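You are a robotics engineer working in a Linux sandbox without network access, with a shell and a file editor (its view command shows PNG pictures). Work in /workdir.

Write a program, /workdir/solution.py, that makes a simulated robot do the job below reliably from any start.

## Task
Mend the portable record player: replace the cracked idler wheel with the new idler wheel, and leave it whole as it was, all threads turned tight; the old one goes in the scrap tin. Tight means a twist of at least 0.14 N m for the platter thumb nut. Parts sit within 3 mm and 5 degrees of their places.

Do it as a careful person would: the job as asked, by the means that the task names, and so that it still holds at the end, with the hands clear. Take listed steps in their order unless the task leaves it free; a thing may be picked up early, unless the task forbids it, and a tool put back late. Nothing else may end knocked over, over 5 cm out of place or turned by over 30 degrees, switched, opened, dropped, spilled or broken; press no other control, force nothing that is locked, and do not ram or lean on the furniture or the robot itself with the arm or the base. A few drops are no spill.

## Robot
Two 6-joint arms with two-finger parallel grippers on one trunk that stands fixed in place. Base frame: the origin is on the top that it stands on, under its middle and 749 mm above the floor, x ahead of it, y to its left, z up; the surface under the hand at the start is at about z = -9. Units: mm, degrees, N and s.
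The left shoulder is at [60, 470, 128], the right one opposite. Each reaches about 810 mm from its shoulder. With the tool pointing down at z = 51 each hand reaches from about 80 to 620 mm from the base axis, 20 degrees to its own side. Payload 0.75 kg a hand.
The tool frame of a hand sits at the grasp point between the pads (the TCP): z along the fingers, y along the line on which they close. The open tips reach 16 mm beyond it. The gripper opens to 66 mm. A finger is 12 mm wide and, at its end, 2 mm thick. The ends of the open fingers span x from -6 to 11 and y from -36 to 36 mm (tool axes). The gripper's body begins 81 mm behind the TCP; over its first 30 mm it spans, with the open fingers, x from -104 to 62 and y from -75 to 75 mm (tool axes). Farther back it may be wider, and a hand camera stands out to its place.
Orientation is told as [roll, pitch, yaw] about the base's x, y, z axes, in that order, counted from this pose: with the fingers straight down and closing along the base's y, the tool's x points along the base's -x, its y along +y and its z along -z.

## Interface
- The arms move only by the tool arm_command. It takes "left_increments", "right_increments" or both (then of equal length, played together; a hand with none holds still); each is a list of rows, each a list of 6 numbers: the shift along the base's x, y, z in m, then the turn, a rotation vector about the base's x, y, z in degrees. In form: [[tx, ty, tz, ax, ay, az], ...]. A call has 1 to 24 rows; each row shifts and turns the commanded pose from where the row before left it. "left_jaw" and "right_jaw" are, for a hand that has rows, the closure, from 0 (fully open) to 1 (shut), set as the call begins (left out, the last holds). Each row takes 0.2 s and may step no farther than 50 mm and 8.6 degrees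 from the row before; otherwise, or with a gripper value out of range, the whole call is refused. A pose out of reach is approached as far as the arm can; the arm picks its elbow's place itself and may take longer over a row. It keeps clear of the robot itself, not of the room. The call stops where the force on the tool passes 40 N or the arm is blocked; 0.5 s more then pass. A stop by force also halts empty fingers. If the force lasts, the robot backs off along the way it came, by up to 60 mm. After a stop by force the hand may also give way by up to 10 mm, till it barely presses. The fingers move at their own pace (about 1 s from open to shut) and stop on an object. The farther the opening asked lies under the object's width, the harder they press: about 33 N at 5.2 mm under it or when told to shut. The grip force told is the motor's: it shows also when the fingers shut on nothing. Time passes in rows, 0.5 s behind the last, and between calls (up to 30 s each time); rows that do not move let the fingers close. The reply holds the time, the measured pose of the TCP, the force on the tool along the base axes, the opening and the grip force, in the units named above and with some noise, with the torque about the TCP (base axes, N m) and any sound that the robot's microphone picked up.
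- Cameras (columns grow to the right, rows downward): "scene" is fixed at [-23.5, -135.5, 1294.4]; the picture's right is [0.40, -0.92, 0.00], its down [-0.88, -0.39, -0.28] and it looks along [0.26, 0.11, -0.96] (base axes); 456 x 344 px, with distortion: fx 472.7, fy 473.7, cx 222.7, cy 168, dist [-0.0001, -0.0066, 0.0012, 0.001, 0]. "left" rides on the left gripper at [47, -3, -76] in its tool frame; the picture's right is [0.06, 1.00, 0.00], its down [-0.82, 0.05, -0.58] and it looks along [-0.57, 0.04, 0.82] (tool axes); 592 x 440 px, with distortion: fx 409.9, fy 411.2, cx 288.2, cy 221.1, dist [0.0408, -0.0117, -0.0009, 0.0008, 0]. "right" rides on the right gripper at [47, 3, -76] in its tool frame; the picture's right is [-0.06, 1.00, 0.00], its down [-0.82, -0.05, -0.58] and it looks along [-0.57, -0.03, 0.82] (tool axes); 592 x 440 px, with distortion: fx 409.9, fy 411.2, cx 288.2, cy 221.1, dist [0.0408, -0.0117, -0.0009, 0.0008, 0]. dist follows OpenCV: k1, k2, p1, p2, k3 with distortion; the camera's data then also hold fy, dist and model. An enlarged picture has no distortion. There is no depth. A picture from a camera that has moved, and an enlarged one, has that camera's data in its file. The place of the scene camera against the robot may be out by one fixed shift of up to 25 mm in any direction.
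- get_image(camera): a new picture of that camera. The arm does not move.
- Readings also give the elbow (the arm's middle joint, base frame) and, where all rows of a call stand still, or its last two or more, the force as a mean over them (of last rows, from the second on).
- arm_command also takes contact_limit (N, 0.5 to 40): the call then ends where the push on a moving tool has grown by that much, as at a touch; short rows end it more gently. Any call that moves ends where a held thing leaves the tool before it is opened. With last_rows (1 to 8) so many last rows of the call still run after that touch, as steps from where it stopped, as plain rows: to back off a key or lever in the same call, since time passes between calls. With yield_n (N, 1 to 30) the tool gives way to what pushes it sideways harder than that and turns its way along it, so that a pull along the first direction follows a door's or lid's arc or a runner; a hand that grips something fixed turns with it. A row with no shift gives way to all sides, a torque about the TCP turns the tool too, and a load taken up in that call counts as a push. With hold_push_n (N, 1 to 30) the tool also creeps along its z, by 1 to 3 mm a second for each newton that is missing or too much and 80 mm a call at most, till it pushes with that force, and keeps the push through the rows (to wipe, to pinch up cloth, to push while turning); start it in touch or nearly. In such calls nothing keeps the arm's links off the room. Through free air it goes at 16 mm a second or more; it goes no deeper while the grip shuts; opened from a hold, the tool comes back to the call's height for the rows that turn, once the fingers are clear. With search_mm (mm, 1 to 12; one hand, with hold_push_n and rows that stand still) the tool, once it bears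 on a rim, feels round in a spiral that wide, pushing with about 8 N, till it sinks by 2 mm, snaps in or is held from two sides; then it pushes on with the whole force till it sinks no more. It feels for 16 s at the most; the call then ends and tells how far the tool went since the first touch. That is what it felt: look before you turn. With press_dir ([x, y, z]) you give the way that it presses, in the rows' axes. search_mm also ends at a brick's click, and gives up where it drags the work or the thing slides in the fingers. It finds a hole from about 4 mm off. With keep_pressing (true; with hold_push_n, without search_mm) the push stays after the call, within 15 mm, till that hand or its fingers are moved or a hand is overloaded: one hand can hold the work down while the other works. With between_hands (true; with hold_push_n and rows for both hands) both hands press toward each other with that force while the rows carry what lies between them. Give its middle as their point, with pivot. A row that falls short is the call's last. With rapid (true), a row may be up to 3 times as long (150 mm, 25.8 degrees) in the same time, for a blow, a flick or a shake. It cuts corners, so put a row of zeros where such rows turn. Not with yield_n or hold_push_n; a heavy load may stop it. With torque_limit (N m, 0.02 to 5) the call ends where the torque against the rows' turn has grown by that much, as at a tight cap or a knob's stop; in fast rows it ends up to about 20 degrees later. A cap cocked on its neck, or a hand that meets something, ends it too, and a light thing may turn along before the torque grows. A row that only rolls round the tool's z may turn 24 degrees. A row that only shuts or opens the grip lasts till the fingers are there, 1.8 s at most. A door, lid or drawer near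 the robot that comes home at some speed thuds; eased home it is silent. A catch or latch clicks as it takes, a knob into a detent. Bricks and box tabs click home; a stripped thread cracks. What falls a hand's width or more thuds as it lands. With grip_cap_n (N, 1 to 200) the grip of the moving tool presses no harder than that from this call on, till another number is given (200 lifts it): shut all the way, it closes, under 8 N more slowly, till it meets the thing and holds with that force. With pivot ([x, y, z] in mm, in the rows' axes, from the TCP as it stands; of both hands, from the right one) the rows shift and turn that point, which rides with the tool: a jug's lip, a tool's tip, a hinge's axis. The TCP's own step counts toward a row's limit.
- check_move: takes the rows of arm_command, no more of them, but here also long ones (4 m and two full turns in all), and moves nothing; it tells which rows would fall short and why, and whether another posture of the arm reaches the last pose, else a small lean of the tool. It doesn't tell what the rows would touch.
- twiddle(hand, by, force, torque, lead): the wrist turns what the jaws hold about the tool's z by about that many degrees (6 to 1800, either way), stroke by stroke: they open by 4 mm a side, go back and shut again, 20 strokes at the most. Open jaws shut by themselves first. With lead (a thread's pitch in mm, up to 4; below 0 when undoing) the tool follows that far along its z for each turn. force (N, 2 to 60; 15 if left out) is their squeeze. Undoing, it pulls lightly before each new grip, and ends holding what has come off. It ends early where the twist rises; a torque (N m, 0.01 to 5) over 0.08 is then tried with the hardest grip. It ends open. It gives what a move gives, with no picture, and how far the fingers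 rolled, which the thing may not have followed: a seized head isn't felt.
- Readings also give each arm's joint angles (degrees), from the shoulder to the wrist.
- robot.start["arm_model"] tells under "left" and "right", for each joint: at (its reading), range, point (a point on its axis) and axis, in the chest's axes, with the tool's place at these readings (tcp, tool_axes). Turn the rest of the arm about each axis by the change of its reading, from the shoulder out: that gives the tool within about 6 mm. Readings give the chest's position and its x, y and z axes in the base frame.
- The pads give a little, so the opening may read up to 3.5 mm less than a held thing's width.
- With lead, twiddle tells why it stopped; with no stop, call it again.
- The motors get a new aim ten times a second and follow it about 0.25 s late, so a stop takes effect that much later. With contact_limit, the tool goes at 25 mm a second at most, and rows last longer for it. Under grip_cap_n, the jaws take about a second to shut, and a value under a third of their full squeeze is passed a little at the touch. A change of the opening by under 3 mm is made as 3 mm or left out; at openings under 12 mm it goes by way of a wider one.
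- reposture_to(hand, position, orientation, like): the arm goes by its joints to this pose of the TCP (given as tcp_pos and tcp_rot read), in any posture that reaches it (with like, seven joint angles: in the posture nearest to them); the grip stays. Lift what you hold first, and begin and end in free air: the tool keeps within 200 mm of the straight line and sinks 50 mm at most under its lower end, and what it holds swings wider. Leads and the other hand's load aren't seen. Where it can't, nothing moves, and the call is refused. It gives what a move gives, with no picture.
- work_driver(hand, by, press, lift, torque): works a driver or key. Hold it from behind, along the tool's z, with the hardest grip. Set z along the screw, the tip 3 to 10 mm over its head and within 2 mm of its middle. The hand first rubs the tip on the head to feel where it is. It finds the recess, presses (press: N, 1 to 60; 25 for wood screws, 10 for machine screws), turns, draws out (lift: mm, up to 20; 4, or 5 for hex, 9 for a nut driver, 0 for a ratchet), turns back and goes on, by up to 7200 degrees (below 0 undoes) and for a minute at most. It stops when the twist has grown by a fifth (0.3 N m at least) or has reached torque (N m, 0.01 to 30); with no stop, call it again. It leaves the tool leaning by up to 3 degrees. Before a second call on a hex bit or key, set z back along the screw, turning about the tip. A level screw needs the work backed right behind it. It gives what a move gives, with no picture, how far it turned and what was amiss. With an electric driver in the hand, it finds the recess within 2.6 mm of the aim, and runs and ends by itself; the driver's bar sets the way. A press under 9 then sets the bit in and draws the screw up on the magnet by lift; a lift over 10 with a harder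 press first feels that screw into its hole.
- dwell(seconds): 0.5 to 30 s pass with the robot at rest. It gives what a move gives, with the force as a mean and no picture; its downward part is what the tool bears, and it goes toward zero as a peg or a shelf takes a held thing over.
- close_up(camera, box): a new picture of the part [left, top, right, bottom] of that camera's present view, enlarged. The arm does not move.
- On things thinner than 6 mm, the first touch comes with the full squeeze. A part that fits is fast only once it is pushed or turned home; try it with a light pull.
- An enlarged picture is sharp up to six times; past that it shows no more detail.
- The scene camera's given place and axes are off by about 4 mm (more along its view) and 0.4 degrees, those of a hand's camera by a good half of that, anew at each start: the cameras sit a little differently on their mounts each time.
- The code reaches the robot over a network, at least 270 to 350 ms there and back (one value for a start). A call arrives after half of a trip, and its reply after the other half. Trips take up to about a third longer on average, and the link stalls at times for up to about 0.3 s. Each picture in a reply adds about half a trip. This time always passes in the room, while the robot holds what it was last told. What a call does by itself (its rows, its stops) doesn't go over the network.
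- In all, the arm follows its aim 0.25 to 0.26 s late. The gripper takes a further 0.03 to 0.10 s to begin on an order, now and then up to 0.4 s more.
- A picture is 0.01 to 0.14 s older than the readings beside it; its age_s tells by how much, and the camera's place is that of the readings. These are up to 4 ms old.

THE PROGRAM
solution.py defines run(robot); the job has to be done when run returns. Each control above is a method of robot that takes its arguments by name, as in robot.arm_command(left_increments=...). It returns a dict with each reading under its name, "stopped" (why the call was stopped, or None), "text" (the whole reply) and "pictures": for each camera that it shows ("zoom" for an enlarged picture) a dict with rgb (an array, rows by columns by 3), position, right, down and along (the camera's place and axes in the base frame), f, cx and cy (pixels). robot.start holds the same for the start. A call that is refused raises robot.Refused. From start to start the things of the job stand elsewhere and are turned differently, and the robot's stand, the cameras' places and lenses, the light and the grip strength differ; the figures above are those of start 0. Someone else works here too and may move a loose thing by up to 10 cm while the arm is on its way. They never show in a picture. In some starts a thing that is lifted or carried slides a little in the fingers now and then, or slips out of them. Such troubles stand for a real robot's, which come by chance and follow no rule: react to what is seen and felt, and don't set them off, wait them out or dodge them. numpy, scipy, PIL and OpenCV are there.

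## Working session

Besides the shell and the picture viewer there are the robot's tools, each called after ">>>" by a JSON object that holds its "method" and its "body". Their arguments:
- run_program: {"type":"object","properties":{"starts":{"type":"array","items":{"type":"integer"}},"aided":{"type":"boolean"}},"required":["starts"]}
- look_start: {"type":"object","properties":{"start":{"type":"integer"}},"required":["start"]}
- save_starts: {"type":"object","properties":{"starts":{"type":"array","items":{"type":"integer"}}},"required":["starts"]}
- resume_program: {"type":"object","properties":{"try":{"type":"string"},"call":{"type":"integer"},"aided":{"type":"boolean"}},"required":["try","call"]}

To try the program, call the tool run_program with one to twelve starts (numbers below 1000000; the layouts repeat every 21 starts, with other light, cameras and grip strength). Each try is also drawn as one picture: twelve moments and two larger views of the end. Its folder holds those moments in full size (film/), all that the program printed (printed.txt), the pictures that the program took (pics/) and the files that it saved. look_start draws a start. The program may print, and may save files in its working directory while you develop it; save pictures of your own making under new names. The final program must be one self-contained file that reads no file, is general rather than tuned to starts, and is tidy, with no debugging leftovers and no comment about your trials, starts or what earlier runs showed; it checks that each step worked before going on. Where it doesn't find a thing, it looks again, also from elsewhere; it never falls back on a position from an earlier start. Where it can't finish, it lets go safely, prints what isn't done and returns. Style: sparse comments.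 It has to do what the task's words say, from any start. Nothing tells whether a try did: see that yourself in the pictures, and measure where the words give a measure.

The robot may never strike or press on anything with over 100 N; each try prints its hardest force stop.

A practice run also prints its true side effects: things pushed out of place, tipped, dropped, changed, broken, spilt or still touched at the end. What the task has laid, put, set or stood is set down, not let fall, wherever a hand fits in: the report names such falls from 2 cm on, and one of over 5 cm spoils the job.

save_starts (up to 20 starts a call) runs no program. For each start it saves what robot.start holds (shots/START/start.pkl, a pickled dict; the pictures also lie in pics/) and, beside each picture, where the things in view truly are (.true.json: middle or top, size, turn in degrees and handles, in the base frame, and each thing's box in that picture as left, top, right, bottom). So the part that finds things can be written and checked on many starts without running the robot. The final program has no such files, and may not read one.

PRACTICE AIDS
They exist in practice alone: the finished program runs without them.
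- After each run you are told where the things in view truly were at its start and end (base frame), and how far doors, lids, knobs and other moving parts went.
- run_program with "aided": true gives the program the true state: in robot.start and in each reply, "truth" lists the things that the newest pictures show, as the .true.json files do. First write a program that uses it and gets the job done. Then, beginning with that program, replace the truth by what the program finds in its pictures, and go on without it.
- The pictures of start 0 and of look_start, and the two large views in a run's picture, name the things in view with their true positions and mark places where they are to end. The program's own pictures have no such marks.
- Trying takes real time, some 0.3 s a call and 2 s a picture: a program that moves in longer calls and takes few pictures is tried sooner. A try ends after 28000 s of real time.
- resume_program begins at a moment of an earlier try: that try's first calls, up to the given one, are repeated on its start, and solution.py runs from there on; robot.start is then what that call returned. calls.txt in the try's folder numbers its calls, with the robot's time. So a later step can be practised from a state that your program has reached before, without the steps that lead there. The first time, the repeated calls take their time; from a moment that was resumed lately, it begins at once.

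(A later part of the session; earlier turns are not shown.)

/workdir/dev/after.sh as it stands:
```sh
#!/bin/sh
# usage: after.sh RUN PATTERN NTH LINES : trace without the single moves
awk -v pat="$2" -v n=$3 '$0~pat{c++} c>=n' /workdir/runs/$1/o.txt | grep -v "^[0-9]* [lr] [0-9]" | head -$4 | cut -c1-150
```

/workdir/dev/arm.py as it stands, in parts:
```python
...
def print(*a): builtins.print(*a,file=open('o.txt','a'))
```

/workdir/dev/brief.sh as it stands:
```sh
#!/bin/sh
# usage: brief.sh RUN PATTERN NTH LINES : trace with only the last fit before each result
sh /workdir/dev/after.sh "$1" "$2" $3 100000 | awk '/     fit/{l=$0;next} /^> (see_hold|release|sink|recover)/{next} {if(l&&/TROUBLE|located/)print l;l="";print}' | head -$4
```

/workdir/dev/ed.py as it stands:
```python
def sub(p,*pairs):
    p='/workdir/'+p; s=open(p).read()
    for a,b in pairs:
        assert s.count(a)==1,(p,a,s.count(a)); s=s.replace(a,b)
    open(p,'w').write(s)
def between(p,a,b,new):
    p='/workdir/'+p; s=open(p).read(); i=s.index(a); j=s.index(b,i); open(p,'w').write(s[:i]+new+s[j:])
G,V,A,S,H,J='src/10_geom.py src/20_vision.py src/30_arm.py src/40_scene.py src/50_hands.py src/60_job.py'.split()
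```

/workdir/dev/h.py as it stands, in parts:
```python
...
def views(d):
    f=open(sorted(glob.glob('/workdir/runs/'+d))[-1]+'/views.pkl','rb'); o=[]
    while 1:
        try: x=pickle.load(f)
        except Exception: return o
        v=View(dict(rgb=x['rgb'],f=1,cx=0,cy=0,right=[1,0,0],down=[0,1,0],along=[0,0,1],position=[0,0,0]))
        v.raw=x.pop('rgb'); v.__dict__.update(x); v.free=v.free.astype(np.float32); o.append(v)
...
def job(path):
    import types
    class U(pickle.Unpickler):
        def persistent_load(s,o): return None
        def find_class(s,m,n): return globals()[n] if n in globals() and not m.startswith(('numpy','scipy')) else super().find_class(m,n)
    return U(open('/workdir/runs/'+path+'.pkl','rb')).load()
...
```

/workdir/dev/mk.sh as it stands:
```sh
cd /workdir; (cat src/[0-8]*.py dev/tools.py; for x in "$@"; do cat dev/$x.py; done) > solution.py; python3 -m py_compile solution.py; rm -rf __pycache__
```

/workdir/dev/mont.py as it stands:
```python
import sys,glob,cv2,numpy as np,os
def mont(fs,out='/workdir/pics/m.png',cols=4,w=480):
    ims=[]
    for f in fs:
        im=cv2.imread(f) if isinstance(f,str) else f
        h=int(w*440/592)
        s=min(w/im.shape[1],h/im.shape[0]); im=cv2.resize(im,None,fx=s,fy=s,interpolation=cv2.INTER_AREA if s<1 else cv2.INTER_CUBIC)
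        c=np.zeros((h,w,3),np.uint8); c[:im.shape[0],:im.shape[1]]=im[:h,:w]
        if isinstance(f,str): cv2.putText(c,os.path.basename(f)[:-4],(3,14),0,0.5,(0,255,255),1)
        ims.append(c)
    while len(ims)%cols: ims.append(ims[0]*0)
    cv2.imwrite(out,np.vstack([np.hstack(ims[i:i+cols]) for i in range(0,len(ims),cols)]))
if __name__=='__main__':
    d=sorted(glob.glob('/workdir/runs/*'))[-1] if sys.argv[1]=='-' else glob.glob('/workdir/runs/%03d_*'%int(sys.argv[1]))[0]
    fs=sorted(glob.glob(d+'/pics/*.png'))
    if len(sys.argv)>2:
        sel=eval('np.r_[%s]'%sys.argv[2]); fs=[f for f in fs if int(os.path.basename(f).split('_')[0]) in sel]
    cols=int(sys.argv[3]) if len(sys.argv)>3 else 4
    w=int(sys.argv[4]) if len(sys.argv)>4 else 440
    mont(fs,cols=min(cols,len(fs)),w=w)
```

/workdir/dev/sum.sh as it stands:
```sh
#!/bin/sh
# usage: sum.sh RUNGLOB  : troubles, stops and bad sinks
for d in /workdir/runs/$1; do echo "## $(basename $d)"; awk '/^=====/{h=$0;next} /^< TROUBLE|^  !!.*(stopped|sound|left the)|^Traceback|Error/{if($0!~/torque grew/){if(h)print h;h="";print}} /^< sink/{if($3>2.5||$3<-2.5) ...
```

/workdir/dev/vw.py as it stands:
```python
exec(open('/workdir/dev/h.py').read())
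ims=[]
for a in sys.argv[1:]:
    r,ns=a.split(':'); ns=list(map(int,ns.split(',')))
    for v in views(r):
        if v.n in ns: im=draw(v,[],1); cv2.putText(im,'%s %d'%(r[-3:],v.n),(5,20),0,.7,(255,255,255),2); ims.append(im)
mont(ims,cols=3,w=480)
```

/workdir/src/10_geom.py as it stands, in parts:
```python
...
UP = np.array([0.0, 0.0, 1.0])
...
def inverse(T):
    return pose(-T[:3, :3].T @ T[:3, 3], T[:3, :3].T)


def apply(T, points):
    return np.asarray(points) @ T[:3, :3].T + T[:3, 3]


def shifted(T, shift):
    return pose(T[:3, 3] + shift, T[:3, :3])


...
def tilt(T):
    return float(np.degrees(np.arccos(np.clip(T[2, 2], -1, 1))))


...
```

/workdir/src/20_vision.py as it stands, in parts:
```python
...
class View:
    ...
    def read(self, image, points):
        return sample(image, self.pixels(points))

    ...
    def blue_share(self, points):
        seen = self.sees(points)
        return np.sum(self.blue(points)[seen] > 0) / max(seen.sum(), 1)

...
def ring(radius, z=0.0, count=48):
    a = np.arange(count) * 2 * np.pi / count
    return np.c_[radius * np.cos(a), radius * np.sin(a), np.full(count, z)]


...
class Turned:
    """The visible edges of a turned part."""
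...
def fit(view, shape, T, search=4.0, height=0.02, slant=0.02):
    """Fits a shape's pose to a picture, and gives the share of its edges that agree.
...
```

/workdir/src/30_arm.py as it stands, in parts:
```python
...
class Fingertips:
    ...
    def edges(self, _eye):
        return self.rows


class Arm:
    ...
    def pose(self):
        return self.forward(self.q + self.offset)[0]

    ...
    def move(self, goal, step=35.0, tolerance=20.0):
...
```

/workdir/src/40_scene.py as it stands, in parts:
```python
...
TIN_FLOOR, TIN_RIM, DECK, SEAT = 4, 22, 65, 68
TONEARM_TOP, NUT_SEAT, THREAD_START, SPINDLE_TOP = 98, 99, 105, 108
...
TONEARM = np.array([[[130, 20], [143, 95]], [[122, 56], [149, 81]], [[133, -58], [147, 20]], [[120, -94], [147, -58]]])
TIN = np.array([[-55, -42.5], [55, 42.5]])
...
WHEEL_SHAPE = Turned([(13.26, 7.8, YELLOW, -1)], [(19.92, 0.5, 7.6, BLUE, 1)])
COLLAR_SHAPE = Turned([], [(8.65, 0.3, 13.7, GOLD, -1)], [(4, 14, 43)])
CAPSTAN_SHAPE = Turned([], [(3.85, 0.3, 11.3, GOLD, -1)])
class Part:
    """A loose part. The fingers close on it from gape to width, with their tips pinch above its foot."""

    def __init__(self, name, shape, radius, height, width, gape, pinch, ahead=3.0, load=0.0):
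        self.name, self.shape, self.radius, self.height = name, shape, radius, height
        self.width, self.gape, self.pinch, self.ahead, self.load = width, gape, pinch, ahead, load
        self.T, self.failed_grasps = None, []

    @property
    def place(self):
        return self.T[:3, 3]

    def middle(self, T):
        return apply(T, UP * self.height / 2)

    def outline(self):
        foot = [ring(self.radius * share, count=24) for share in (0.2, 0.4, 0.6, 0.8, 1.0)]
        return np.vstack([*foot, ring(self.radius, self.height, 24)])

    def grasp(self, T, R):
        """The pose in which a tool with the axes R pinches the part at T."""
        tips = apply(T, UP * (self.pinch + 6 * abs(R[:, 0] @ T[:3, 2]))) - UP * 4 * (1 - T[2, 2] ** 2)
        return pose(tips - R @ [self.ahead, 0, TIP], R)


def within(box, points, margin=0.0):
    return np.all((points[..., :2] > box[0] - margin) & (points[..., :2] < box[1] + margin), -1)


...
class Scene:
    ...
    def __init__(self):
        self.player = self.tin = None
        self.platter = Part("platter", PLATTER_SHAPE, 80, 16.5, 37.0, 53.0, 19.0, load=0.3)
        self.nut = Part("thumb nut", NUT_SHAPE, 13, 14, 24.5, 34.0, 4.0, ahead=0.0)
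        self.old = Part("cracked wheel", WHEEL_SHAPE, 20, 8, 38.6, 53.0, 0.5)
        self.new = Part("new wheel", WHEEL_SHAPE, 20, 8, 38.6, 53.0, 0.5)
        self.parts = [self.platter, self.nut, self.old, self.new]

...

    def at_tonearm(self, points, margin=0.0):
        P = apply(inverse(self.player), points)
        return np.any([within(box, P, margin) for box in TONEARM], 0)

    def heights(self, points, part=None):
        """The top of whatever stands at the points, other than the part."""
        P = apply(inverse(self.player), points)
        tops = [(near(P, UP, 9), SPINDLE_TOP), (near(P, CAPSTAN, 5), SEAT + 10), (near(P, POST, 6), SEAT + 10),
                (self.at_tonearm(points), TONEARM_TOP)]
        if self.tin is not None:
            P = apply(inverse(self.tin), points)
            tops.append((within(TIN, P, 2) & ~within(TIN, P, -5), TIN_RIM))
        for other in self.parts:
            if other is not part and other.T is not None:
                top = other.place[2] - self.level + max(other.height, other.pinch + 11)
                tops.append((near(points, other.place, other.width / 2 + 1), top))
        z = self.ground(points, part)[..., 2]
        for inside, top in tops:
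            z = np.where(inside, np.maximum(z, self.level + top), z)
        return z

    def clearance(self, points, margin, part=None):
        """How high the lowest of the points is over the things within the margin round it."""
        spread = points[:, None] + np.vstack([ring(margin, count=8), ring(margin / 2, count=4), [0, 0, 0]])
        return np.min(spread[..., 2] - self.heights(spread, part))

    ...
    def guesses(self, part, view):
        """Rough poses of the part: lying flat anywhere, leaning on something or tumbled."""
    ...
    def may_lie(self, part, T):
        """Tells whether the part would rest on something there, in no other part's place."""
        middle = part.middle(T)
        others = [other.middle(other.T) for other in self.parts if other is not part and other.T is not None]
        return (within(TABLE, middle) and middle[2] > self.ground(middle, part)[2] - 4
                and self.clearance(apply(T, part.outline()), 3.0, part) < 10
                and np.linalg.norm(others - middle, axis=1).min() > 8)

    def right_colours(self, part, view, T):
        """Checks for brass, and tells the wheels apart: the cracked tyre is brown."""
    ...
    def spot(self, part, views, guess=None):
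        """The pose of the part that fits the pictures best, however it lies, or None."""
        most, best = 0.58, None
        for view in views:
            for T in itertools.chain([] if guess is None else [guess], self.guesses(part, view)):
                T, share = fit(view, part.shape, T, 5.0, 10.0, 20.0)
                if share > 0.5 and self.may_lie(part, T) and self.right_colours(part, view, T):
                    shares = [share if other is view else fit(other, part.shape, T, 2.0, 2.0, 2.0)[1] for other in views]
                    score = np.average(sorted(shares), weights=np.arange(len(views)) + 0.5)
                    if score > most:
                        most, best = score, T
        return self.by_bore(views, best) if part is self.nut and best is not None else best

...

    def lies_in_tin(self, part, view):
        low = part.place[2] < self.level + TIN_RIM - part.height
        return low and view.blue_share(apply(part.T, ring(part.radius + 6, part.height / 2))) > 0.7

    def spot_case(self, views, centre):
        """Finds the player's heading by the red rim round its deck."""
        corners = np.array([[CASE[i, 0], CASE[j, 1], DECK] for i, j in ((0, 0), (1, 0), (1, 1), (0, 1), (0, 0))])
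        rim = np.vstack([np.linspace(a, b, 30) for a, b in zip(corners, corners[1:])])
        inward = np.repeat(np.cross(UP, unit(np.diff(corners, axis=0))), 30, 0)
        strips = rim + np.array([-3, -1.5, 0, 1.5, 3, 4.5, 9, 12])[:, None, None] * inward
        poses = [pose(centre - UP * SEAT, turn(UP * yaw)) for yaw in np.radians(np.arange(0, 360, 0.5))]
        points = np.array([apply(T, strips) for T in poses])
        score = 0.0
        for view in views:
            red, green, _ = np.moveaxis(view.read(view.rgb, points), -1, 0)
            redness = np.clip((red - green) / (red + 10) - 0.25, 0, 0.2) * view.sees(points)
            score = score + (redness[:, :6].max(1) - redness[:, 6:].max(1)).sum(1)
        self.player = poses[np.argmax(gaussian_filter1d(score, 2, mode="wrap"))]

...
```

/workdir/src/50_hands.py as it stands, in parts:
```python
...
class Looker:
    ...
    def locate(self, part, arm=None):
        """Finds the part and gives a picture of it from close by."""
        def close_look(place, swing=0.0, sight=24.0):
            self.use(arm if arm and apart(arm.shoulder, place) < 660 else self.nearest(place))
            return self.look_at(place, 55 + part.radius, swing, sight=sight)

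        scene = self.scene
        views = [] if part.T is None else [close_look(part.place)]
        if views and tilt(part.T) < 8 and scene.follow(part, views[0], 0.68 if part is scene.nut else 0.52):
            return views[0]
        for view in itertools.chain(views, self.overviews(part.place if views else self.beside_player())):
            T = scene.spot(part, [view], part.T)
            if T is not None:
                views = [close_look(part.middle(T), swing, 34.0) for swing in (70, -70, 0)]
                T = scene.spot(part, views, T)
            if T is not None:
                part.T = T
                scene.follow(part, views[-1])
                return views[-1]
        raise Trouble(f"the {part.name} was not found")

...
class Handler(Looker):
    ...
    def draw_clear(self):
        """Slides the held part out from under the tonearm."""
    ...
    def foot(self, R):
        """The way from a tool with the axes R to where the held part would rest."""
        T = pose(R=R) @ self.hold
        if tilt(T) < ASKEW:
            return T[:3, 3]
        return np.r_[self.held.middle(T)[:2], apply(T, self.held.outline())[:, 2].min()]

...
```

>>> {"method": "run_program", "body": {"starts": [135,136,139,128,126,130,133,138], "aided": true}}

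```text
start 135: the program ran to its end; ended at 1328 s after 843 calls; force stops 0; side effects: phono worn was dropped, not set down; picture: runs/033_start135/film.png
truly, at the start (base frame, mm): portable record player middle [373.0, -91.0, 55.0], turned -84.0 degrees; new idler wheel middle [289.0, -297.0, 13.0], turned -96.0 degrees; turntable platter middle [378.0, -56.0, 84.0], turned -84.0 degrees; platter thumb nut middle [378.0, -56.0, 107.0], turned -84.0 degrees; phono scrap top [420.0, -348.0, 5.0], turned -95.0 degrees; scrap tin middle [420.0, -348.0, 12.0], turned -95.0 degrees; record player project board middle [369.0, -63.0, 3.0], turned -95.0 degrees
truly, at the end (base frame, mm): portable record player middle [374.0, -92.0, 55.0], turned -84.0 degrees; turntable platter middle [379.0, -56.0, 84.0], turned -24.0 degrees; platter thumb nut middle [297.0, -146.0, 73.0], turned 10.0 degrees; cracked idler wheel middle [413.0, -319.0, 9.0], turned -78.0 degrees; phono scrap top [422.0, -351.0, 5.0], turned -95.0 degrees; scrap tin middle [422.0, -351.0, 12.0], turned -95.0 degrees; record player project board middle [370.0, -63.0, 3.0], turned -95.0 degrees; record player leaflet middle [648.0, -132.0, 124.0], turned -95.0 degrees

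start 136: the program ran to its end; ended at 1707 s after 1027 calls; force stops 0; side effects: none; picture: runs/033_start136/film.png
truly, at the start (base frame, mm): portable record player middle [356.0, -40.0, 54.0], turned -81.0 degrees; new idler wheel middle [314.0, -231.0, 12.0], turned -89.0 degrees; turntable platter middle [358.0, -4.0, 83.0], turned -81.0 degrees; platter thumb nut middle [358.0, -4.0, 106.0], turned -81.0 degrees; phono scrap top [451.0, -266.0, 4.0], turned -88.0 degrees; scrap tin middle [451.0, -266.0, 11.0], turned -88.0 degrees; record player project board middle [365.0, 11.0, 2.0], turned -88.0 degrees; record player leaflet middle [641.0, 43.0, 123.0], turned -88.0 degrees
truly, at the end (base frame, mm): portable record player middle [356.0, -40.0, 54.0], turned -81.0 degrees; turntable platter middle [359.0, -5.0, 83.0], turned -166.0 degrees; platter thumb nut middle [280.0, -97.0, 72.0], turned 16.0 degrees; cracked idler wheel middle [455.0, -271.0, 8.0], turned 72.0 degrees; phono scrap top [452.0, -266.0, 4.0], turned -88.0 degrees; scrap tin middle [452.0, -266.0, 11.0], turned -88.0 degrees
Trouble: the platter is no longer where it was.

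start 139: the program ran to its end; ended at 1453 s after 914 calls; force stops 1, the hardest at 56 N; side effects: none; picture: runs/033_start139/film.png
truly, at the start (base frame, mm): portable record player middle [359.0, 21.0, 59.0], turned -75.0 degrees; new idler wheel middle [297.0, -245.0, 17.0], turned -94.0 degrees; turntable platter middle [358.0, 57.0, 88.0], turned -75.0 degrees; platter thumb nut middle [358.0, 57.0, 110.0], turned -75.0 degrees; phono scrap top [430.0, -291.0, 9.0], turned -93.0 degrees; record player project board middle [369.0, -8.0, 7.0], turned -93.0 degrees; scrap tin middle [430.0, -291.0, 16.0], turned -93.0 degrees; record player leaflet middle [651.0, 24.0, 128.0], turned -92.0 degrees
truly, at the end (base frame, mm): portable record player middle [359.0, 20.0, 59.0], turned -75.0 degrees; turntable platter middle [359.0, 56.0, 88.0], turned -13.0 degrees; platter thumb nut middle [251.0, 104.0, 77.0], turned -12.0 degrees; cracked idler wheel middle [435.0, -285.0, 13.0], turned 133.0 degrees; phono scrap top [431.0, -288.0, 9.0], turned -93.0 degrees; scrap tin middle [431.0, -288.0, 16.0], turned -93.0 degrees
Trouble: the left hand was stopped: stopped in row 2 (left hand): the force on the tool passed its limit at 56 N (the readings are from after the stop); the commanded pose is now the measured one.

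start 128: the program ran to its end; ended at 1392 s after 917 calls; force stops 0; side effects: none; picture: runs/033_start128/film.png
truly, at the start (base frame, mm): portable record player middle [361.0, 131.0, 61.0], turned -101.0 degrees; new idler wheel middle [306.0, -227.0, 19.0], turned -90.0 degrees; turntable platter middle [376.0, 164.0, 90.0], turned -101.0 degrees; platter thumb nut middle [376.0, 164.0, 112.0], turned -101.0 degrees; phono scrap top [442.0, -265.0, 11.0], turned -89.0 degrees; record player project board middle [362.0, 14.0, 9.0], turned -89.0 degrees; scrap tin middle [442.0, -265.0, 18.0], turned -89.0 degrees; record player leaflet middle [653.0, 20.0, 130.0], turned -88.0 degrees
truly, at the end (base frame, mm): portable record player middle [361.0, 131.0, 61.0], turned -101.0 degrees; turntable platter middle [375.0, 164.0, 90.0], turned -9.0 degrees; platter thumb nut middle [300.0, 255.0, 79.0], turned -20.0 degrees; cracked idler wheel middle [444.0, -265.0, 15.0], turned 114.0 degrees; phono scrap top [441.0, -263.0, 11.0], turned -89.0 degrees; scrap tin middle [441.0, -263.0, 18.0], turned -89.0 degrees

start 126: the program ran to its end; ended at 1357 s after 866 calls; force stops 0; side effects: phono worn was dropped, not set down; picture: runs/033_start126/film.png
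truly, at the start (base frame, mm): portable record player middle [334.0, 89.0, 56.0], turned -100.0 degrees; new idler wheel middle [281.0, -180.0, 14.0], turned -95.0 degrees; turntable platter middle [348.0, 122.0, 85.0], turned -100.0 degrees; platter thumb nut middle [348.0, 122.0, 108.0], turned -100.0 degrees; phono scrap top [369.0, -198.0, 6.0], turned -89.0 degrees; scrap tin middle [369.0, -198.0, 13.0], turned -89.0 degrees; record player project board middle [356.0, 56.0, 4.0], turned -94.0 degrees; record player leaflet middle [625.0, 39.0, 126.0], turned -94.0 degrees
truly, at the end (base frame, mm): portable record player middle [334.0, 90.0, 56.0], turned -100.0 degrees; turntable platter middle [348.0, 123.0, 85.0], turned -51.0 degrees; platter thumb nut middle [270.0, 210.0, 74.0], turned -18.0 degrees; cracked idler wheel middle [366.0, -188.0, 10.0], turned -145.0 degrees; phono scrap top [370.0, -198.0, 6.0], turned -89.0 degrees; scrap tin middle [370.0, -198.0, 13.0], turned -89.0 degrees; record player project board middle [356.0, 56.0, 4.0], turned -94.0 degrees

start 130: the program ran to its end; ended at 1166 s after 674 calls; force stops 0; side effects: phono worn was dropped, not set down; picture: runs/033_start130/film.png
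truly, at the start (base frame, mm): portable record player middle [342.0, 110.0, 55.0], turned -74.0 degrees; new idler wheel middle [289.0, -181.0, 13.0], turned -89.0 degrees; turntable platter middle [340.0, 145.0, 84.0], turned -74.0 degrees; platter thumb nut middle [340.0, 145.0, 107.0], turned -74.0 degrees; phono scrap top [425.0, -217.0, 5.0], turned -88.0 degrees; record player project board middle [342.0, 61.0, 3.0], turned -88.0 degrees; scrap tin middle [425.0, -217.0, 12.0], turned -88.0 degrees; record player leaflet middle [636.0, 20.0, 125.0], turned -90.0 degrees
truly, at the end (base frame, mm): portable record player middle [342.0, 110.0, 55.0], turned -74.0 degrees; new idler wheel middle [289.0, -181.0, 13.0], turned -89.0 degrees; turntable platter middle [299.0, 355.0, 16.0], turned -51.0 degrees; platter thumb nut middle [231.0, 191.0, 73.0], turned -4.0 degrees; cracked idler wheel middle [405.0, -169.0, 24.0], turned 166.0 degrees; phono scrap top [425.0, -217.0, 5.0], turned -88.0 degrees; scrap tin middle [425.0, -217.0, 12.0], turned -88.0 degrees; record player project board middle [342.0, 61.0, 3.0], turned -88.0 degrees
Trouble: the cracked wheel was not found.
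Trouble: the cracked wheel was not found.
Trouble: the cracked wheel was not found.
Trouble: the cracked wheel was not found.
FAILED back cracked wheel

start 133: the program ran to its end; ended at 1252 s after 799 calls; force stops 0; side effects: none; picture: runs/033_start133/film.png
truly, at the start (base frame, mm): portable record player middle [314.0, 133.0, 63.0], turned -86.0 degrees; new idler wheel middle [284.0, -247.0, 21.0], turned -91.0 degrees; turntable platter middle [320.0, 169.0, 92.0], turned -86.0 degrees; platter thumb nut middle [320.0, 169.0, 115.0], turned -86.0 degrees; phono scrap top [420.0, -286.0, 13.0], turned -89.0 degrees; record player project board middle [342.0, -7.0, 11.0], turned -89.0 degrees; scrap tin middle [420.0, -286.0, 20.0], turned -89.0 degrees; record player leaflet middle [612.0, -4.0, 133.0], turned -89.0 degrees
truly, at the end (base frame, mm): portable record player middle [314.0, 133.0, 63.0], turned -86.0 degrees; turntable platter middle [319.0, 168.0, 92.0], turned -36.0 degrees; platter thumb nut middle [221.0, 236.0, 81.0], turned -18.0 degrees; cracked idler wheel middle [426.0, -287.0, 17.0], turned -148.0 degrees; phono scrap top [421.0, -288.0, 13.0], turned -89.0 degrees; scrap tin middle [421.0, -288.0, 20.0], turned -89.0 degrees
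Trouble: the cracked wheel is no longer where it was.

start 138: the program ran to its end; ended at 1383 s after 872 calls; force stops 0; side effects: phono worn was dropped, not set down; picture: runs/033_start138/film.png
truly, at the start (base frame, mm): portable record player middle [359.0, 123.0, 55.0], turned -73.0 degrees; new idler wheel middle [299.0, -232.0, 13.0], turned -90.0 degrees; turntable platter middle [356.0, 159.0, 84.0], turned -73.0 degrees; platter thumb nut middle [356.0, 159.0, 107.0], turned -73.0 degrees; phono scrap top [434.0, -269.0, 5.0], turned -89.0 degrees; record player project board middle [354.0, 9.0, 3.0], turned -89.0 degrees; scrap tin middle [434.0, -269.0, 12.0], turned -89.0 degrees; record player leaflet middle [648.0, -46.0, 124.0], turned -90.0 degrees
truly, at the end (base frame, mm): portable record player middle [359.0, 123.0, 55.0], turned -73.0 degrees; turntable platter middle [356.0, 159.0, 84.0], turned -48.0 degrees; platter thumb nut middle [247.0, 202.0, 73.0], turned -5.0 degrees; cracked idler wheel middle [435.0, -246.0, 9.0], turned -164.0 degrees; phono scrap top [435.0, -269.0, 5.0], turned -89.0 degrees; scrap tin middle [435.0, -269.0, 12.0], turned -89.0 degrees
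```

```bash
cd /workdir; sh dev/sum.sh '033_*' | grep -c "BACK stopped True"; sh dev/sum.sh '033_start13[09]' | cut -c1-120; sh dev/brief.sh 033_start130 "DROP" 3 14; n=$(grep -n "passed its limit" runs/033_start139/o.txt | head -1 | cut -d: -f1); head -$((n+3)) runs/033_start139/o.txt | grep -v "     fit" | tail -16 | cut -c1-170
```

```text
51
## 033_start130
 1   !! DROP stopped cracked wheel [-14. -36. 118.]
 1   !! BACK stopped True [428.0, -214.0, 9.0] 0 174
 1   !! DROP stopped cracked wheel [222. -11.  95.]
 1   !! BACK stopped True [428.0, -215.0, 9.0] 0 66
 1   !! DROP stopped cracked wheel [319. -12. 105.]
 2 < TROUBLE locate the cracked wheel was not found
 1 < TROUBLE prepare the cracked wheel was not found
 2 < TROUBLE locate the cracked wheel was not found
 1   !! BACK stopped False [405.0, -169.0, 24.0] 58 479
## 033_start139
 1   !! DROP stopped cracked wheel [-10. -38. 116.]
 1   !! BACK stopped True [434.0, -287.0, 13.0] 0 69
 1   !! DROP stopped cracked wheel [161. -23. 107.]
 1 < sink 3.2
 1   !! BACK stopped True [434.0, -287.0, 13.0] 0 129
 1   !! DROP stopped cracked wheel [286. -30. 116.]
 1   !! BACK stopped True [435.0, -284.0, 13.0] 180 85
 1   !! DROP stopped new wheel [ 176. -114.  100.]
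 1   !! BACK stopped True [306.0, 75.0, 77.0] 180 94
 1   !! DROP stopped new wheel [-27. -52.  97.]
 1 < sink 4.3
 1 < sink 9.0
 1   !! BACK stopped True [306.0, 75.0, 77.0] 180 149
 1   !! DROP stopped platter [-169.   20.  112.]
 1   !! BACK stopped True [358.0, 56.0, 88.0] 0 129
 1   !! DROP stopped platter [-61.   4. 119.]
 1   !! 831 stops so far: 1, the hardest at 56 N / stopped in row 2 (left hand): the force on the tool passed its limit 
 1 < TROUBLE pick the left hand was stopped: stopped in row 2 (left hand): the force on the tool passed its limit at 56 
 1   !! BACK stopped True [359.0, 56.0, 88.0] 0 190
  !! DROP stopped cracked wheel [319. -12. 105.]
414 look right
> locate_tin
421 look right
423 look right
> locate cracked wheel
425 look right
427 look right
429 look right
431 look right
434 look right
436 look right
438 look right
440 look right
821 l 4 1332.8 [331.5 262.8  67.7]  qe [ 0.01 -0.09 -0.07 -0.21 -0.43  0.43] [3.7, -3.4, 3.9] -0.04 53.0 0.1
822 l 2 1334.1 [331.1 263.1  62.5]  qe [ 0.07  0.4  -0.15 -0.16 -0.34  0.39] [2.2, -1.5, 5.9] -0.02 53.0 0.1
823 l 1 1335.2 [330.7 261.9  60. ]  qe [-0.07  0.27  0.03 -0.14 -0.41  0.12] [3.2, -1.2, 5.3] -0.04 53.0 0.0
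824 l 2 1336.5 [330.2 262.4  56.3]  qe [-0.07  0.35  0.11 -0.24 -0.56  0.24] [1.3, -2.2, 6.7] 0.02 53.0 0.1
825 l 2 1337.8 [329.9 262.8  51.5]  qe [-0.12  0.36  0.02 -0.2  -0.48  0.04] [2.2, -0.9, 5.1] 0.01 53.0 0.1
826 l 2 1339.0 [329.7 262.9  46.4]  qe [-0.19  0.35 -0.11 -0.16 -0.34  0.01] [1.5, -1.3, 5.8] 0.04 53.0 0.2
827 l 1 1340.1 [329.9 262.8  43. ]  qe [-0.23  0.41 -0.1  -0.13 -0.41 -0.07] [2.1, -1.1, 6.2] 0.02 53.0 0.0
828 l 1 1341.2 [330.2 262.7  40.6]  qe [-0.26  0.34 -0.1  -0.12 -0.34 -0.14] [2.1, -1.0, 6.4] 0.05 53.0 0.2
829 l 4 1343.1 [330.  262.7  39.8]  qe [-0.29  0.21 -0.11 -0.11 -0.3  -0.17] [-1.5, -0.4, 5.0] -0.06 36.9 32.9
> see_hold 0.2 0.5
830 look left
< hold platter [ 3.9  0.  34.8] [-1.8 -0.1] true tilt 0
  !! 831 stops so far: 1, the hardest at 56 N / stopped in row 2 (left hand): the force on the tool passed its limit at 56 N (the readings are from after the stop); the c
  !! 832 stops so far: 1, the hardest at 56 N
832 l 8 1345.9 [331.2 264.4  40.2] err [  1.3   1.6 -46. ] [ 0.1 -0.1 -0.2] qe [ 0.04 -1.26 -0.26 -0.    0.    0.04] [2.7, -2.3, -4.7] -0.04 36.1 33.3
< TROUBLE pick the left hand was stopped: stopped in row 2 (left hand): the force on the tool passed its limit at 56 N (the readings are from after the stop); the command
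```

```bash
cd /workdir; python3 - <<'E'
exec(open('/workdir/dev/ed.py').read())
between(H,'    def draw_clear(self):','    def foot(self, R):','''    def draw_clear(self):
        """Slides the held part away from anything tall that it could catch under."""
        part = self.held
        rim = apply(part.T, ring(part.radius, part.height, 24))
        for shift in np.vstack([np.zeros(3), *(ring(distance, count=12) for distance in (5, 10, 16, 24))]):
            if self.scene.clearance(rim + shift, 3.0, part) > -11:
                if shift.any():
                    self.arm.move(shifted(self.arm.pose, shift + UP * 2), step=4.0)
                return

''')
E
python3 dev/vw.py 033_start130:425,427,429,431,434,436
```

```text
(no output)
```

View /workdir/pics/m.png

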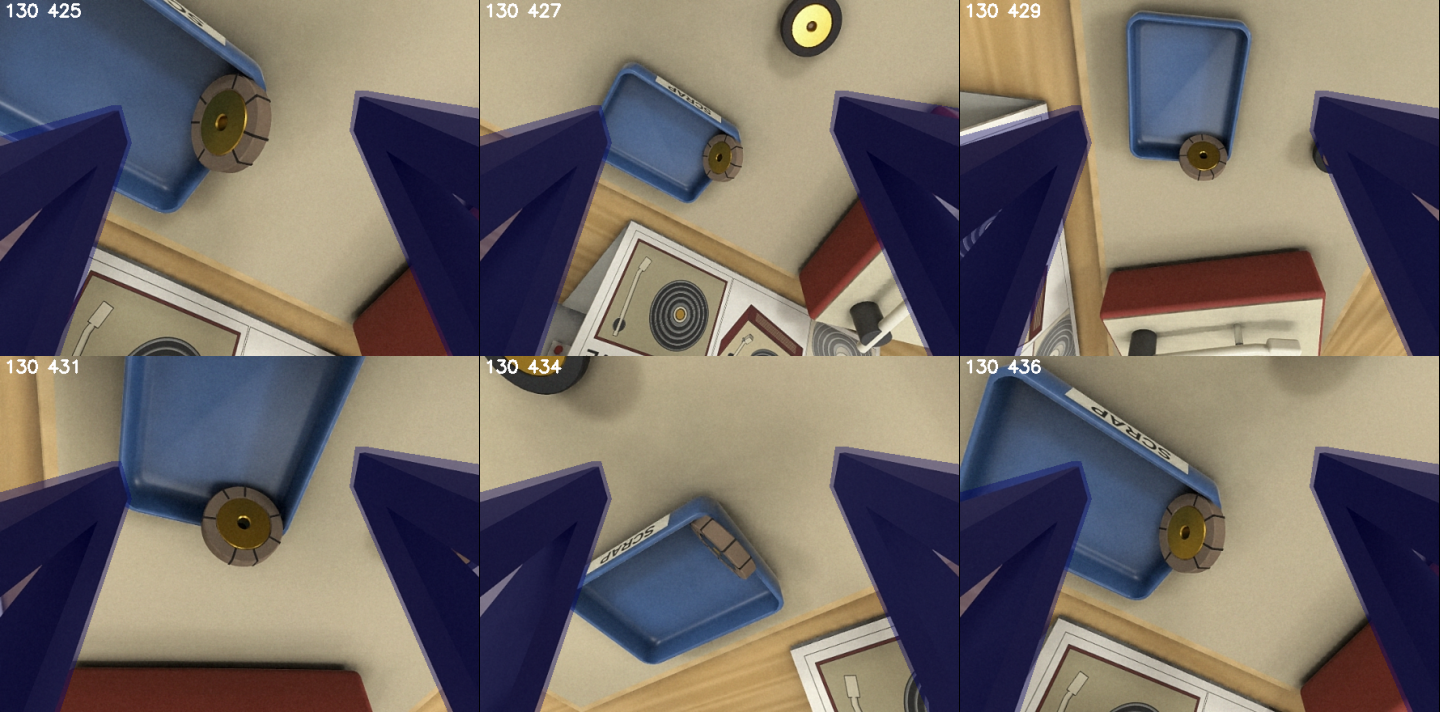

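```bash
cd /workdir; cat > dev/g9.py <<'E'
exec(open('/workdir/dev/h.py').read())
r='033_start130'; w=job(r+'/k3'); sc=w.scene; sc.platter.T=pose(w.bench)
vs={v.n:v for v in views(r)}; V=[vs[n] for n in (431,434,436)]
for rough in (.2,.35):
  sc.old.shape.rough=rough
  for v in [vs[425],vs[427],vs[429]]+V:
    o=[]
    for T in sc.guesses(sc.old,v):
        T,s=fit(v,sc.old.shape,T,5,10,20)
        if s>.4: o.append((round(s,2),round(tilt(T)),bool(sc.may_lie(sc.old,T)),bool(sc.right_colours(sc.old,v,T)),[round(float(fit(u,sc.old.shape,T,2,2,2)[1]),2) for u in V]))
    print(rough,v.n,[(float(a),*b) for a,*b in sorted(o)[::-1][:2]])
E
python3 dev/g9.py
```

```text
0.2 425 []
0.2 427 [(1.0, 1, False, False, [0.0, 0.77, 0.0]), (1.0, 1, False, False, [0.0, 0.77, 0.0])]
0.2 429 [(0.64, 58, True, True, [0.51, 0.26, 0.13]), (0.53, 5, True, True, [0.25, 0.21, 0.2])]
0.2 431 [(0.56, 17, True, True, [0.54, 0.12, 0.25]), (0.48, 52, True, True, [0.48, 0.39, 0.57])]
0.2 434 [(0.71, 27, False, False, [0.0, 0.71, 0.0]), (0.53, 35, False, False, [0.0, 0.51, 0.0])]
0.2 436 [(0.6, 55, True, True, [0.51, 0.22, 0.62]), (0.54, 52, True, True, [0.1, 0.11, 0.55])]
0.35 425 [(0.42, 72, True, True, [0.13, 0.2, 0.35])]
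0.35 427 [(1.0, 1, False, False, [0.0, 0.79, 0.0]), (1.0, 1, False, False, [0.0, 0.79, 0.0])]
0.35 429 [(0.64, 58, True, True, [0.55, 0.3, 0.17]), (0.53, 5, True, True, [0.33, 0.24, 0.2])]
0.35 431 [(0.6, 17, True, True, [0.56, 0.15, 0.27]), (0.57, 52, True, True, [0.56, 0.44, 0.66])]
0.35 434 [(0.73, 27, False, False, [0.0, 0.75, 0.0]), (0.56, 35, False, False, [0.0, 0.53, 0.0])]
0.35 436 [(0.65, 55, True, True, [0.54, 0.24, 0.64]), (0.56, 52, True, True, [0.12, 0.12, 0.57])]
```

```bash
cd /workdir; python3 - <<'E'
exec(open('/workdir/dev/ed.py').read())
between(S,'    def lies_in_tin(self','    def spot_case(','''    def lies_in_tin(self, part, view):
        points = apply(inverse(self.tin) @ part.T, part.outline())
        low = points[points[:, 2] < TIN_RIM - 8]
        return (len(low) > 0 and within(TIN, low.mean(0), -4)
                and view.blue_share(apply(part.T, ring(part.radius + 6, part.height / 2))) > 0.4)

''')
sub(S,('''    """A loose part. The fingers close on it from gape to width, with their tips pinch above its foot."""

    def __init__(self, name, shape, radius, height, width, gape, pinch, ahead=3.0, load=0.0):
        self.name, self.shape, self.radius, self.height = name, shape, radius, height
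''','''    """A loose part, known by a sure share of its edges.

    The fingers close on it from gape to width, with their tips pinch above its foot.
    """

    def __init__(self, name, shape, radius, height, width, gape, pinch, ahead=3.0, load=0.0, sure=0.52):
        self.name, self.shape, self.radius, self.height, self.sure = name, shape, radius, height, sure
'''),("4.0, ahead=0.0)","4.0, ahead=0.0, sure=0.66)"),("most, best = 0.58, None","most, best = part.sure, None"),
('Part("cracked wheel", WHEEL_SHAPE','Part("cracked wheel", CRACKED_SHAPE'),
("COLLAR_SHAPE = ","CRACKED_SHAPE = Turned(WHEEL_SHAPE.circles, WHEEL_SHAPE.walls, rough=0.35)\nCOLLAR_SHAPE = "),
('''    def at_tonearm(self, points, margin=0.0):
        P = apply(inverse(self.player), points)
        return np.any([within(box, P, margin) for box in TONEARM], 0)

''',''),("(self.at_tonearm(points), TONEARM_TOP)]","*((within(box, P), TONEARM_TOP) for box in TONEARM)]"))
sub(H,("0.68 if part is scene.nut else 0.52","part.sure"))
E
cp -r src bak/src_034; sh dev/mk.sh x7 drop
```

```text
(no output)
```

>>> {"method": "run_program", "body": {"starts": [140,141,142,143,144,145,147,148,149,150], "aided": true}}

```text
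start 140: the program ran to its end; ended at 983 s after 561 calls; force stops 0; side effects: none; picture: runs/034_start140/film.png
truly, at the start (base frame, mm): portable record player middle [323.0, 36.0, 62.0], turned -87.0 degrees; new idler wheel middle [285.0, -150.0, 20.0], turned -94.0 degrees; turntable platter middle [329.0, 71.0, 91.0], turned -87.0 degrees; platter thumb nut middle [329.0, 71.0, 114.0], turned -87.0 degrees; phono scrap top [418.0, -197.0, 12.0], turned -93.0 degrees; record player project board middle [358.0, 86.0, 10.0], turned -93.0 degrees; scrap tin middle [418.0, -197.0, 19.0], turned -93.0 degrees; record player leaflet middle [635.0, 46.0, 132.0], turned -94.0 degrees
truly, at the end (base frame, mm): portable record player middle [322.0, 37.0, 62.0], turned -87.0 degrees; turntable platter middle [329.0, 72.0, 91.0], turned -56.0 degrees; platter thumb nut middle [328.0, 72.0, 114.0], turned 102.0 degrees; cracked idler wheel middle [422.0, -193.0, 16.0], turned -118.0 degrees; phono scrap top [418.0, -198.0, 12.0], turned -93.0 degrees; scrap tin middle [418.0, -198.0, 19.0], turned -93.0 degrees; record player project board middle [358.0, 86.0, 10.0], turned -93.0 degrees
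Trouble: dropped thumb nut.
Trouble: dropped platter.
Trouble: dropped new wheel.
Trouble: dropped thumb nut.
DONE

start 141: the program ran to its end; ended at 1214 s after 700 calls; force stops 0; side effects: none; picture: runs/034_start141/film.png
truly, at the start (base frame, mm): portable record player middle [365.0, -7.0, 54.0], turned -80.0 degrees; new idler wheel middle [287.0, -247.0, 12.0], turned -94.0 degrees; turntable platter middle [367.0, 29.0, 83.0], turned -80.0 degrees; platter thumb nut middle [367.0, 29.0, 106.0], turned -80.0 degrees; phono scrap top [420.0, -295.0, 4.0], turned -93.0 degrees; scrap tin middle [420.0, -295.0, 11.0], turned -93.0 degrees; record player project board middle [360.0, -11.0, 2.0], turned -93.0 degrees; record player leaflet middle [639.0, -84.0, 124.0], turned -93.0 degrees
truly, at the end (base frame, mm): portable record player middle [365.0, -7.0, 54.0], turned -80.0 degrees; turntable platter middle [367.0, 29.0, 83.0], turned -95.0 degrees; platter thumb nut middle [367.0, 29.0, 106.0], turned -62.0 degrees; cracked idler wheel middle [425.0, -293.0, 8.0], turned -116.0 degrees; phono scrap top [420.0, -295.0, 4.0], turned -93.0 degrees; scrap tin middle [420.0, -295.0, 11.0], turned -93.0 degrees; record player leaflet middle [639.0, -84.0, 124.0], turned -93.0 degrees
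Trouble: dropped thumb nut.
Trouble: dropped platter.
Trouble: dropped cracked wheel.
Trouble: dropped new wheel.
Trouble: dropped platter.
Trouble: dropped thumb nut.
DONE

start 142: the program ran to its end; ended at 1194 s after 686 calls; force stops 0; side effects: none; picture: runs/034_start142/film.png
truly, at the start (base frame, mm): portable record player middle [324.0, 41.0, 61.0], turned -96.0 degrees; new idler wheel middle [244.0, -170.0, 19.0], turned -96.0 degrees; turntable platter middle [335.0, 75.0, 90.0], turned -96.0 degrees; platter thumb nut middle [335.0, 75.0, 113.0], turned -96.0 degrees; phono scrap top [145.0, -178.0, 11.0], turned 99.0 degrees; record player project board middle [322.0, 65.0, 9.0], turned -94.0 degrees; scrap tin middle [145.0, -178.0, 18.0], turned 99.0 degrees; record player leaflet middle [607.0, 6.0, 131.0], turned -93.0 degrees
truly, at the end (base frame, mm): portable record player middle [323.0, 42.0, 61.0], turned -96.0 degrees; turntable platter middle [335.0, 76.0, 90.0], turned -73.0 degrees; platter thumb nut middle [335.0, 76.0, 113.0], turned -113.0 degrees; cracked idler wheel middle [151.0, -178.0, 15.0], turned 167.0 degrees; phono scrap top [147.0, -181.0, 11.0], turned 99.0 degrees; scrap tin middle [147.0, -181.0, 18.0], turned 99.0 degrees; record player project board middle [322.0, 65.0, 9.0], turned -94.0 degrees
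Trouble: dropped thumb nut.
Trouble: dropped cracked wheel.
Trouble: dropped new wheel.
Trouble: dropped platter.
Trouble: dropped thumb nut.
DONE

start 143: the program ran to its end; ended at 906 s after 532 calls; force stops 0; side effects: none; picture: runs/034_start143/film.png
truly, at the start (base frame, mm): portable record player middle [357.0, 104.0, 60.0], turned -84.0 degrees; turntable platter middle [361.0, 140.0, 89.0], turned -84.0 degrees; platter thumb nut middle [361.0, 140.0, 112.0], turned -84.0 degrees; phono scrap top [424.0, -293.0, 10.0], turned -91.0 degrees; record player project board middle [354.0, -11.0, 8.0], turned -91.0 degrees; scrap tin middle [424.0, -293.0, 17.0], turned -91.0 degrees; record player leaflet middle [643.0, 59.0, 130.0], turned -92.0 degrees
truly, at the end (base frame, mm): portable record player middle [356.0, 105.0, 60.0], turned -84.0 degrees; turntable platter middle [360.0, 141.0, 89.0], turned -64.0 degrees; platter thumb nut middle [361.0, 140.0, 112.0], turned 153.0 degrees; cracked idler wheel middle [426.0, -290.0, 14.0], turned 159.0 degrees; phono scrap top [424.0, -293.0, 10.0], turned -91.0 degrees; scrap tin middle [424.0, -293.0, 17.0], turned -91.0 degrees
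truly, parts that move: shipping carton back bottom flap turns from 90 (shut) to 0 (open) degrees: 0 at the start, 0 to 0 on the way, 0 at the end; shipping carton left bottom flap turns from 90 (shut) to 0 (open) degrees: 0 at the start, 0 to 0 on the way, 0 at the end; shipping carton front bottom flap turns from 90 (shut) to 0 (open) degrees: 0 at the start, 0 to 0 on the way, 0 at the end
Trouble: dropped platter.
Trouble: dropped cracked wheel.
DONE

start 144: the program ran to its end; ended at 1084 s after 619 calls; force stops 0; side effects: none; picture: runs/034_start144/film.png
truly, at the start (base frame, mm): portable record player middle [371.0, 82.0, 56.0], turned -82.0 degrees; new idler wheel middle [315.0, -181.0, 14.0], turned -89.0 degrees; turntable platter middle [374.0, 118.0, 85.0], turned -82.0 degrees; platter thumb nut middle [374.0, 118.0, 108.0], turned -82.0 degrees; phono scrap top [397.0, -216.0, 6.0], turned -92.0 degrees; scrap tin middle [397.0, -216.0, 13.0], turned -92.0 degrees; record player project board middle [367.0, 61.0, 4.0], turned -88.0 degrees; record player leaflet middle [646.0, 4.0, 126.0], turned -88.0 degrees
truly, at the end (base frame, mm): portable record player middle [371.0, 83.0, 56.0], turned -82.0 degrees; turntable platter middle [374.0, 119.0, 85.0], turned -83.0 degrees; platter thumb nut middle [374.0, 119.0, 108.0], turned -16.0 degrees; cracked idler wheel middle [397.0, -214.0, 10.0], turned -40.0 degrees; phono scrap top [397.0, -215.0, 6.0], turned -92.0 degrees; scrap tin middle [397.0, -215.0, 13.0], turned -92.0 degrees; record player project board middle [367.0, 62.0, 4.0], turned -88.0 degrees
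Trouble: dropped thumb nut.
Trouble: dropped cracked wheel.
Trouble: dropped new wheel.
Trouble: dropped thumb nut.
DONE

start 145: the program ran to its end; ended at 919 s after 529 calls; force stops 0; side effects: none; picture: runs/034_start145/film.png
truly, at the start (base frame, mm): portable record player middle [361.0, -56.0, 63.0], turned -86.0 degrees; new idler wheel middle [284.0, -254.0, 21.0], turned -92.0 degrees; turntable platter middle [367.0, -21.0, 92.0], turned -86.0 degrees; platter thumb nut middle [367.0, -21.0, 115.0], turned -86.0 degrees; phono scrap top [419.0, -295.0, 13.0], turned -90.0 degrees; record player project board middle [346.0, -14.0, 11.0], turned -90.0 degrees; scrap tin middle [419.0, -295.0, 20.0], turned -90.0 degrees; record player leaflet middle [621.0, 15.0, 132.0], turned -90.0 degrees
truly, at the end (base frame, mm): portable record player middle [361.0, -57.0, 63.0], turned -86.0 degrees; turntable platter middle [367.0, -22.0, 92.0], turned -58.0 degrees; platter thumb nut middle [367.0, -21.0, 115.0], turned -87.0 degrees; cracked idler wheel middle [424.0, -295.0, 17.0], turned -73.0 degrees; phono scrap top [420.0, -297.0, 13.0], turned -91.0 degrees; scrap tin middle [420.0, -297.0, 20.0], turned -91.0 degrees
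Trouble: dropped thumb nut.
Trouble: dropped platter.
Trouble: dropped platter.
DONE

start 147: the program ran to its end; ended at 1123 s after 657 calls; force stops 0; side effects: none; picture: runs/034_start147/film.png
truly, at the start (base frame, mm): portable record player middle [334.0, 89.0, 60.0], turned -100.0 degrees; new idler wheel middle [281.0, -180.0, 18.0], turned -95.0 degrees; turntable platter middle [348.0, 122.0, 88.0], turned -100.0 degrees; platter thumb nut middle [348.0, 122.0, 111.0], turned -100.0 degrees; phono scrap top [369.0, -198.0, 10.0], turned -89.0 degrees; record player project board middle [356.0, 56.0, 8.0], turned -94.0 degrees; scrap tin middle [369.0, -198.0, 17.0], turned -89.0 degrees; record player leaflet middle [625.0, 39.0, 129.0], turned -94.0 degrees
truly, at the end (base frame, mm): portable record player middle [331.0, 92.0, 60.0], turned -100.0 degrees; turntable platter middle [345.0, 126.0, 88.0], turned -29.0 degrees; platter thumb nut middle [345.0, 125.0, 111.0], turned 23.0 degrees; cracked idler wheel middle [368.0, -193.0, 14.0], turned 149.0 degrees; phono scrap top [365.0, -196.0, 10.0], turned -89.0 degrees; scrap tin middle [365.0, -196.0, 17.0], turned -89.0 degrees; record player project board middle [353.0, 58.0, 8.0], turned -94.0 degrees
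Trouble: dropped thumb nut.
Trouble: the left hand was stopped: stopped in row 8 (left hand): the held thing left the tool; the commanded pose is now the measured one.
Trouble: dropped platter.
Trouble: dropped cracked wheel.
Trouble: the left hand was held back.
Trouble: dropped platter.
DONE

start 148: the program ran to its end; ended at 1239 s after 762 calls; force stops 0; side effects: none; picture: runs/034_start148/film.png
truly, at the start (base frame, mm): portable record player middle [355.0, -26.0, 54.0], turned -102.0 degrees; new idler wheel middle [328.0, -267.0, 12.0], turned -87.0 degrees; turntable platter middle [370.0, 7.0, 83.0], turned -102.0 degrees; platter thumb nut middle [370.0, 7.0, 106.0], turned -102.0 degrees; phono scrap top [466.0, -297.0, 4.0], turned -86.0 degrees; record player project board middle [371.0, -23.0, 2.0], turned -86.0 degrees; record player leaflet middle [645.0, -17.0, 124.0], turned -86.0 degrees; scrap tin middle [466.0, -297.0, 11.0], turned -86.0 degrees
truly, at the end (base frame, mm): portable record player middle [355.0, -26.0, 54.0], turned -102.0 degrees; turntable platter middle [370.0, 7.0, 83.0], turned 72.0 degrees; platter thumb nut middle [370.0, 7.0, 106.0], turned 158.0 degrees; cracked idler wheel middle [472.0, -293.0, 8.0], turned -103.0 degrees; phono scrap top [466.0, -296.0, 4.0], turned -86.0 degrees; scrap tin middle [466.0, -296.0, 11.0], turned -86.0 degrees
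Trouble: dropped thumb nut.
Trouble: dropped platter.
Trouble: dropped cracked wheel.
Trouble: dropped new wheel.
Trouble: dropped platter.
Trouble: dropped thumb nut.
DONE

start 149: the program ran to its end; ended at 1132 s after 671 calls; force stops 0; side effects: none; picture: runs/034_start149/film.png
truly, at the start (base frame, mm): portable record player middle [361.0, 131.0, 56.0], turned -101.0 degrees; new idler wheel middle [306.0, -227.0, 14.0], turned -90.0 degrees; turntable platter middle [376.0, 164.0, 85.0], turned -101.0 degrees; platter thumb nut middle [376.0, 164.0, 108.0], turned -101.0 degrees; phono scrap top [442.0, -265.0, 6.0], turned -89.0 degrees; record player project board middle [362.0, 14.0, 4.0], turned -89.0 degrees; scrap tin middle [442.0, -265.0, 13.0], turned -89.0 degrees; record player leaflet middle [653.0, 20.0, 125.0], turned -88.0 degrees
truly, at the end (base frame, mm): portable record player middle [361.0, 131.0, 56.0], turned -101.0 degrees; turntable platter middle [376.0, 164.0, 85.0], turned -19.0 degrees; platter thumb nut middle [375.0, 164.0, 108.0], turned -110.0 degrees; cracked idler wheel middle [446.0, -259.0, 10.0], turned 98.0 degrees; phono scrap top [442.0, -265.0, 6.0], turned -89.0 degrees; scrap tin middle [442.0, -265.0, 13.0], turned -89.0 degrees
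Trouble: dropped thumb nut.
Trouble: dropped platter.
Trouble: dropped cracked wheel.
Trouble: dropped thumb nut.
DONE

start 150: the program ran to its end; ended at 1093 s after 661 calls; force stops 0; side effects: none; picture: runs/034_start150/film.png
truly, at the start (base frame, mm): portable record player middle [350.0, 43.0, 57.0], turned -93.0 degrees; new idler wheel middle [296.0, -293.0, 15.0], turned -90.0 degrees; turntable platter middle [361.0, 77.0, 86.0], turned -93.0 degrees; platter thumb nut middle [361.0, 77.0, 108.0], turned -93.0 degrees; phono scrap top [432.0, -329.0, 7.0], turned -88.0 degrees; scrap tin middle [432.0, -329.0, 14.0], turned -88.0 degrees; record player project board middle [349.0, -52.0, 5.0], turned -88.0 degrees; record player leaflet middle [634.0, 32.0, 126.0], turned -87.0 degrees
truly, at the end (base frame, mm): portable record player middle [350.0, 43.0, 57.0], turned -93.0 degrees; turntable platter middle [361.0, 77.0, 86.0], turned -74.0 degrees; platter thumb nut middle [360.0, 78.0, 108.0], turned -116.0 degrees; cracked idler wheel middle [438.0, -326.0, 11.0], turned 57.0 degrees; phono scrap top [432.0, -329.0, 7.0], turned -88.0 degrees; scrap tin middle [432.0, -329.0, 14.0], turned -88.0 degrees; record player project board middle [349.0, -51.0, 5.0], turned -88.0 degrees
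Trouble: dropped thumb nut.
Trouble: dropped platter.
Trouble: dropped cracked wheel.
Trouble: the cracked wheel is no longer where it was.
Trouble: dropped new wheel.
DONE
```

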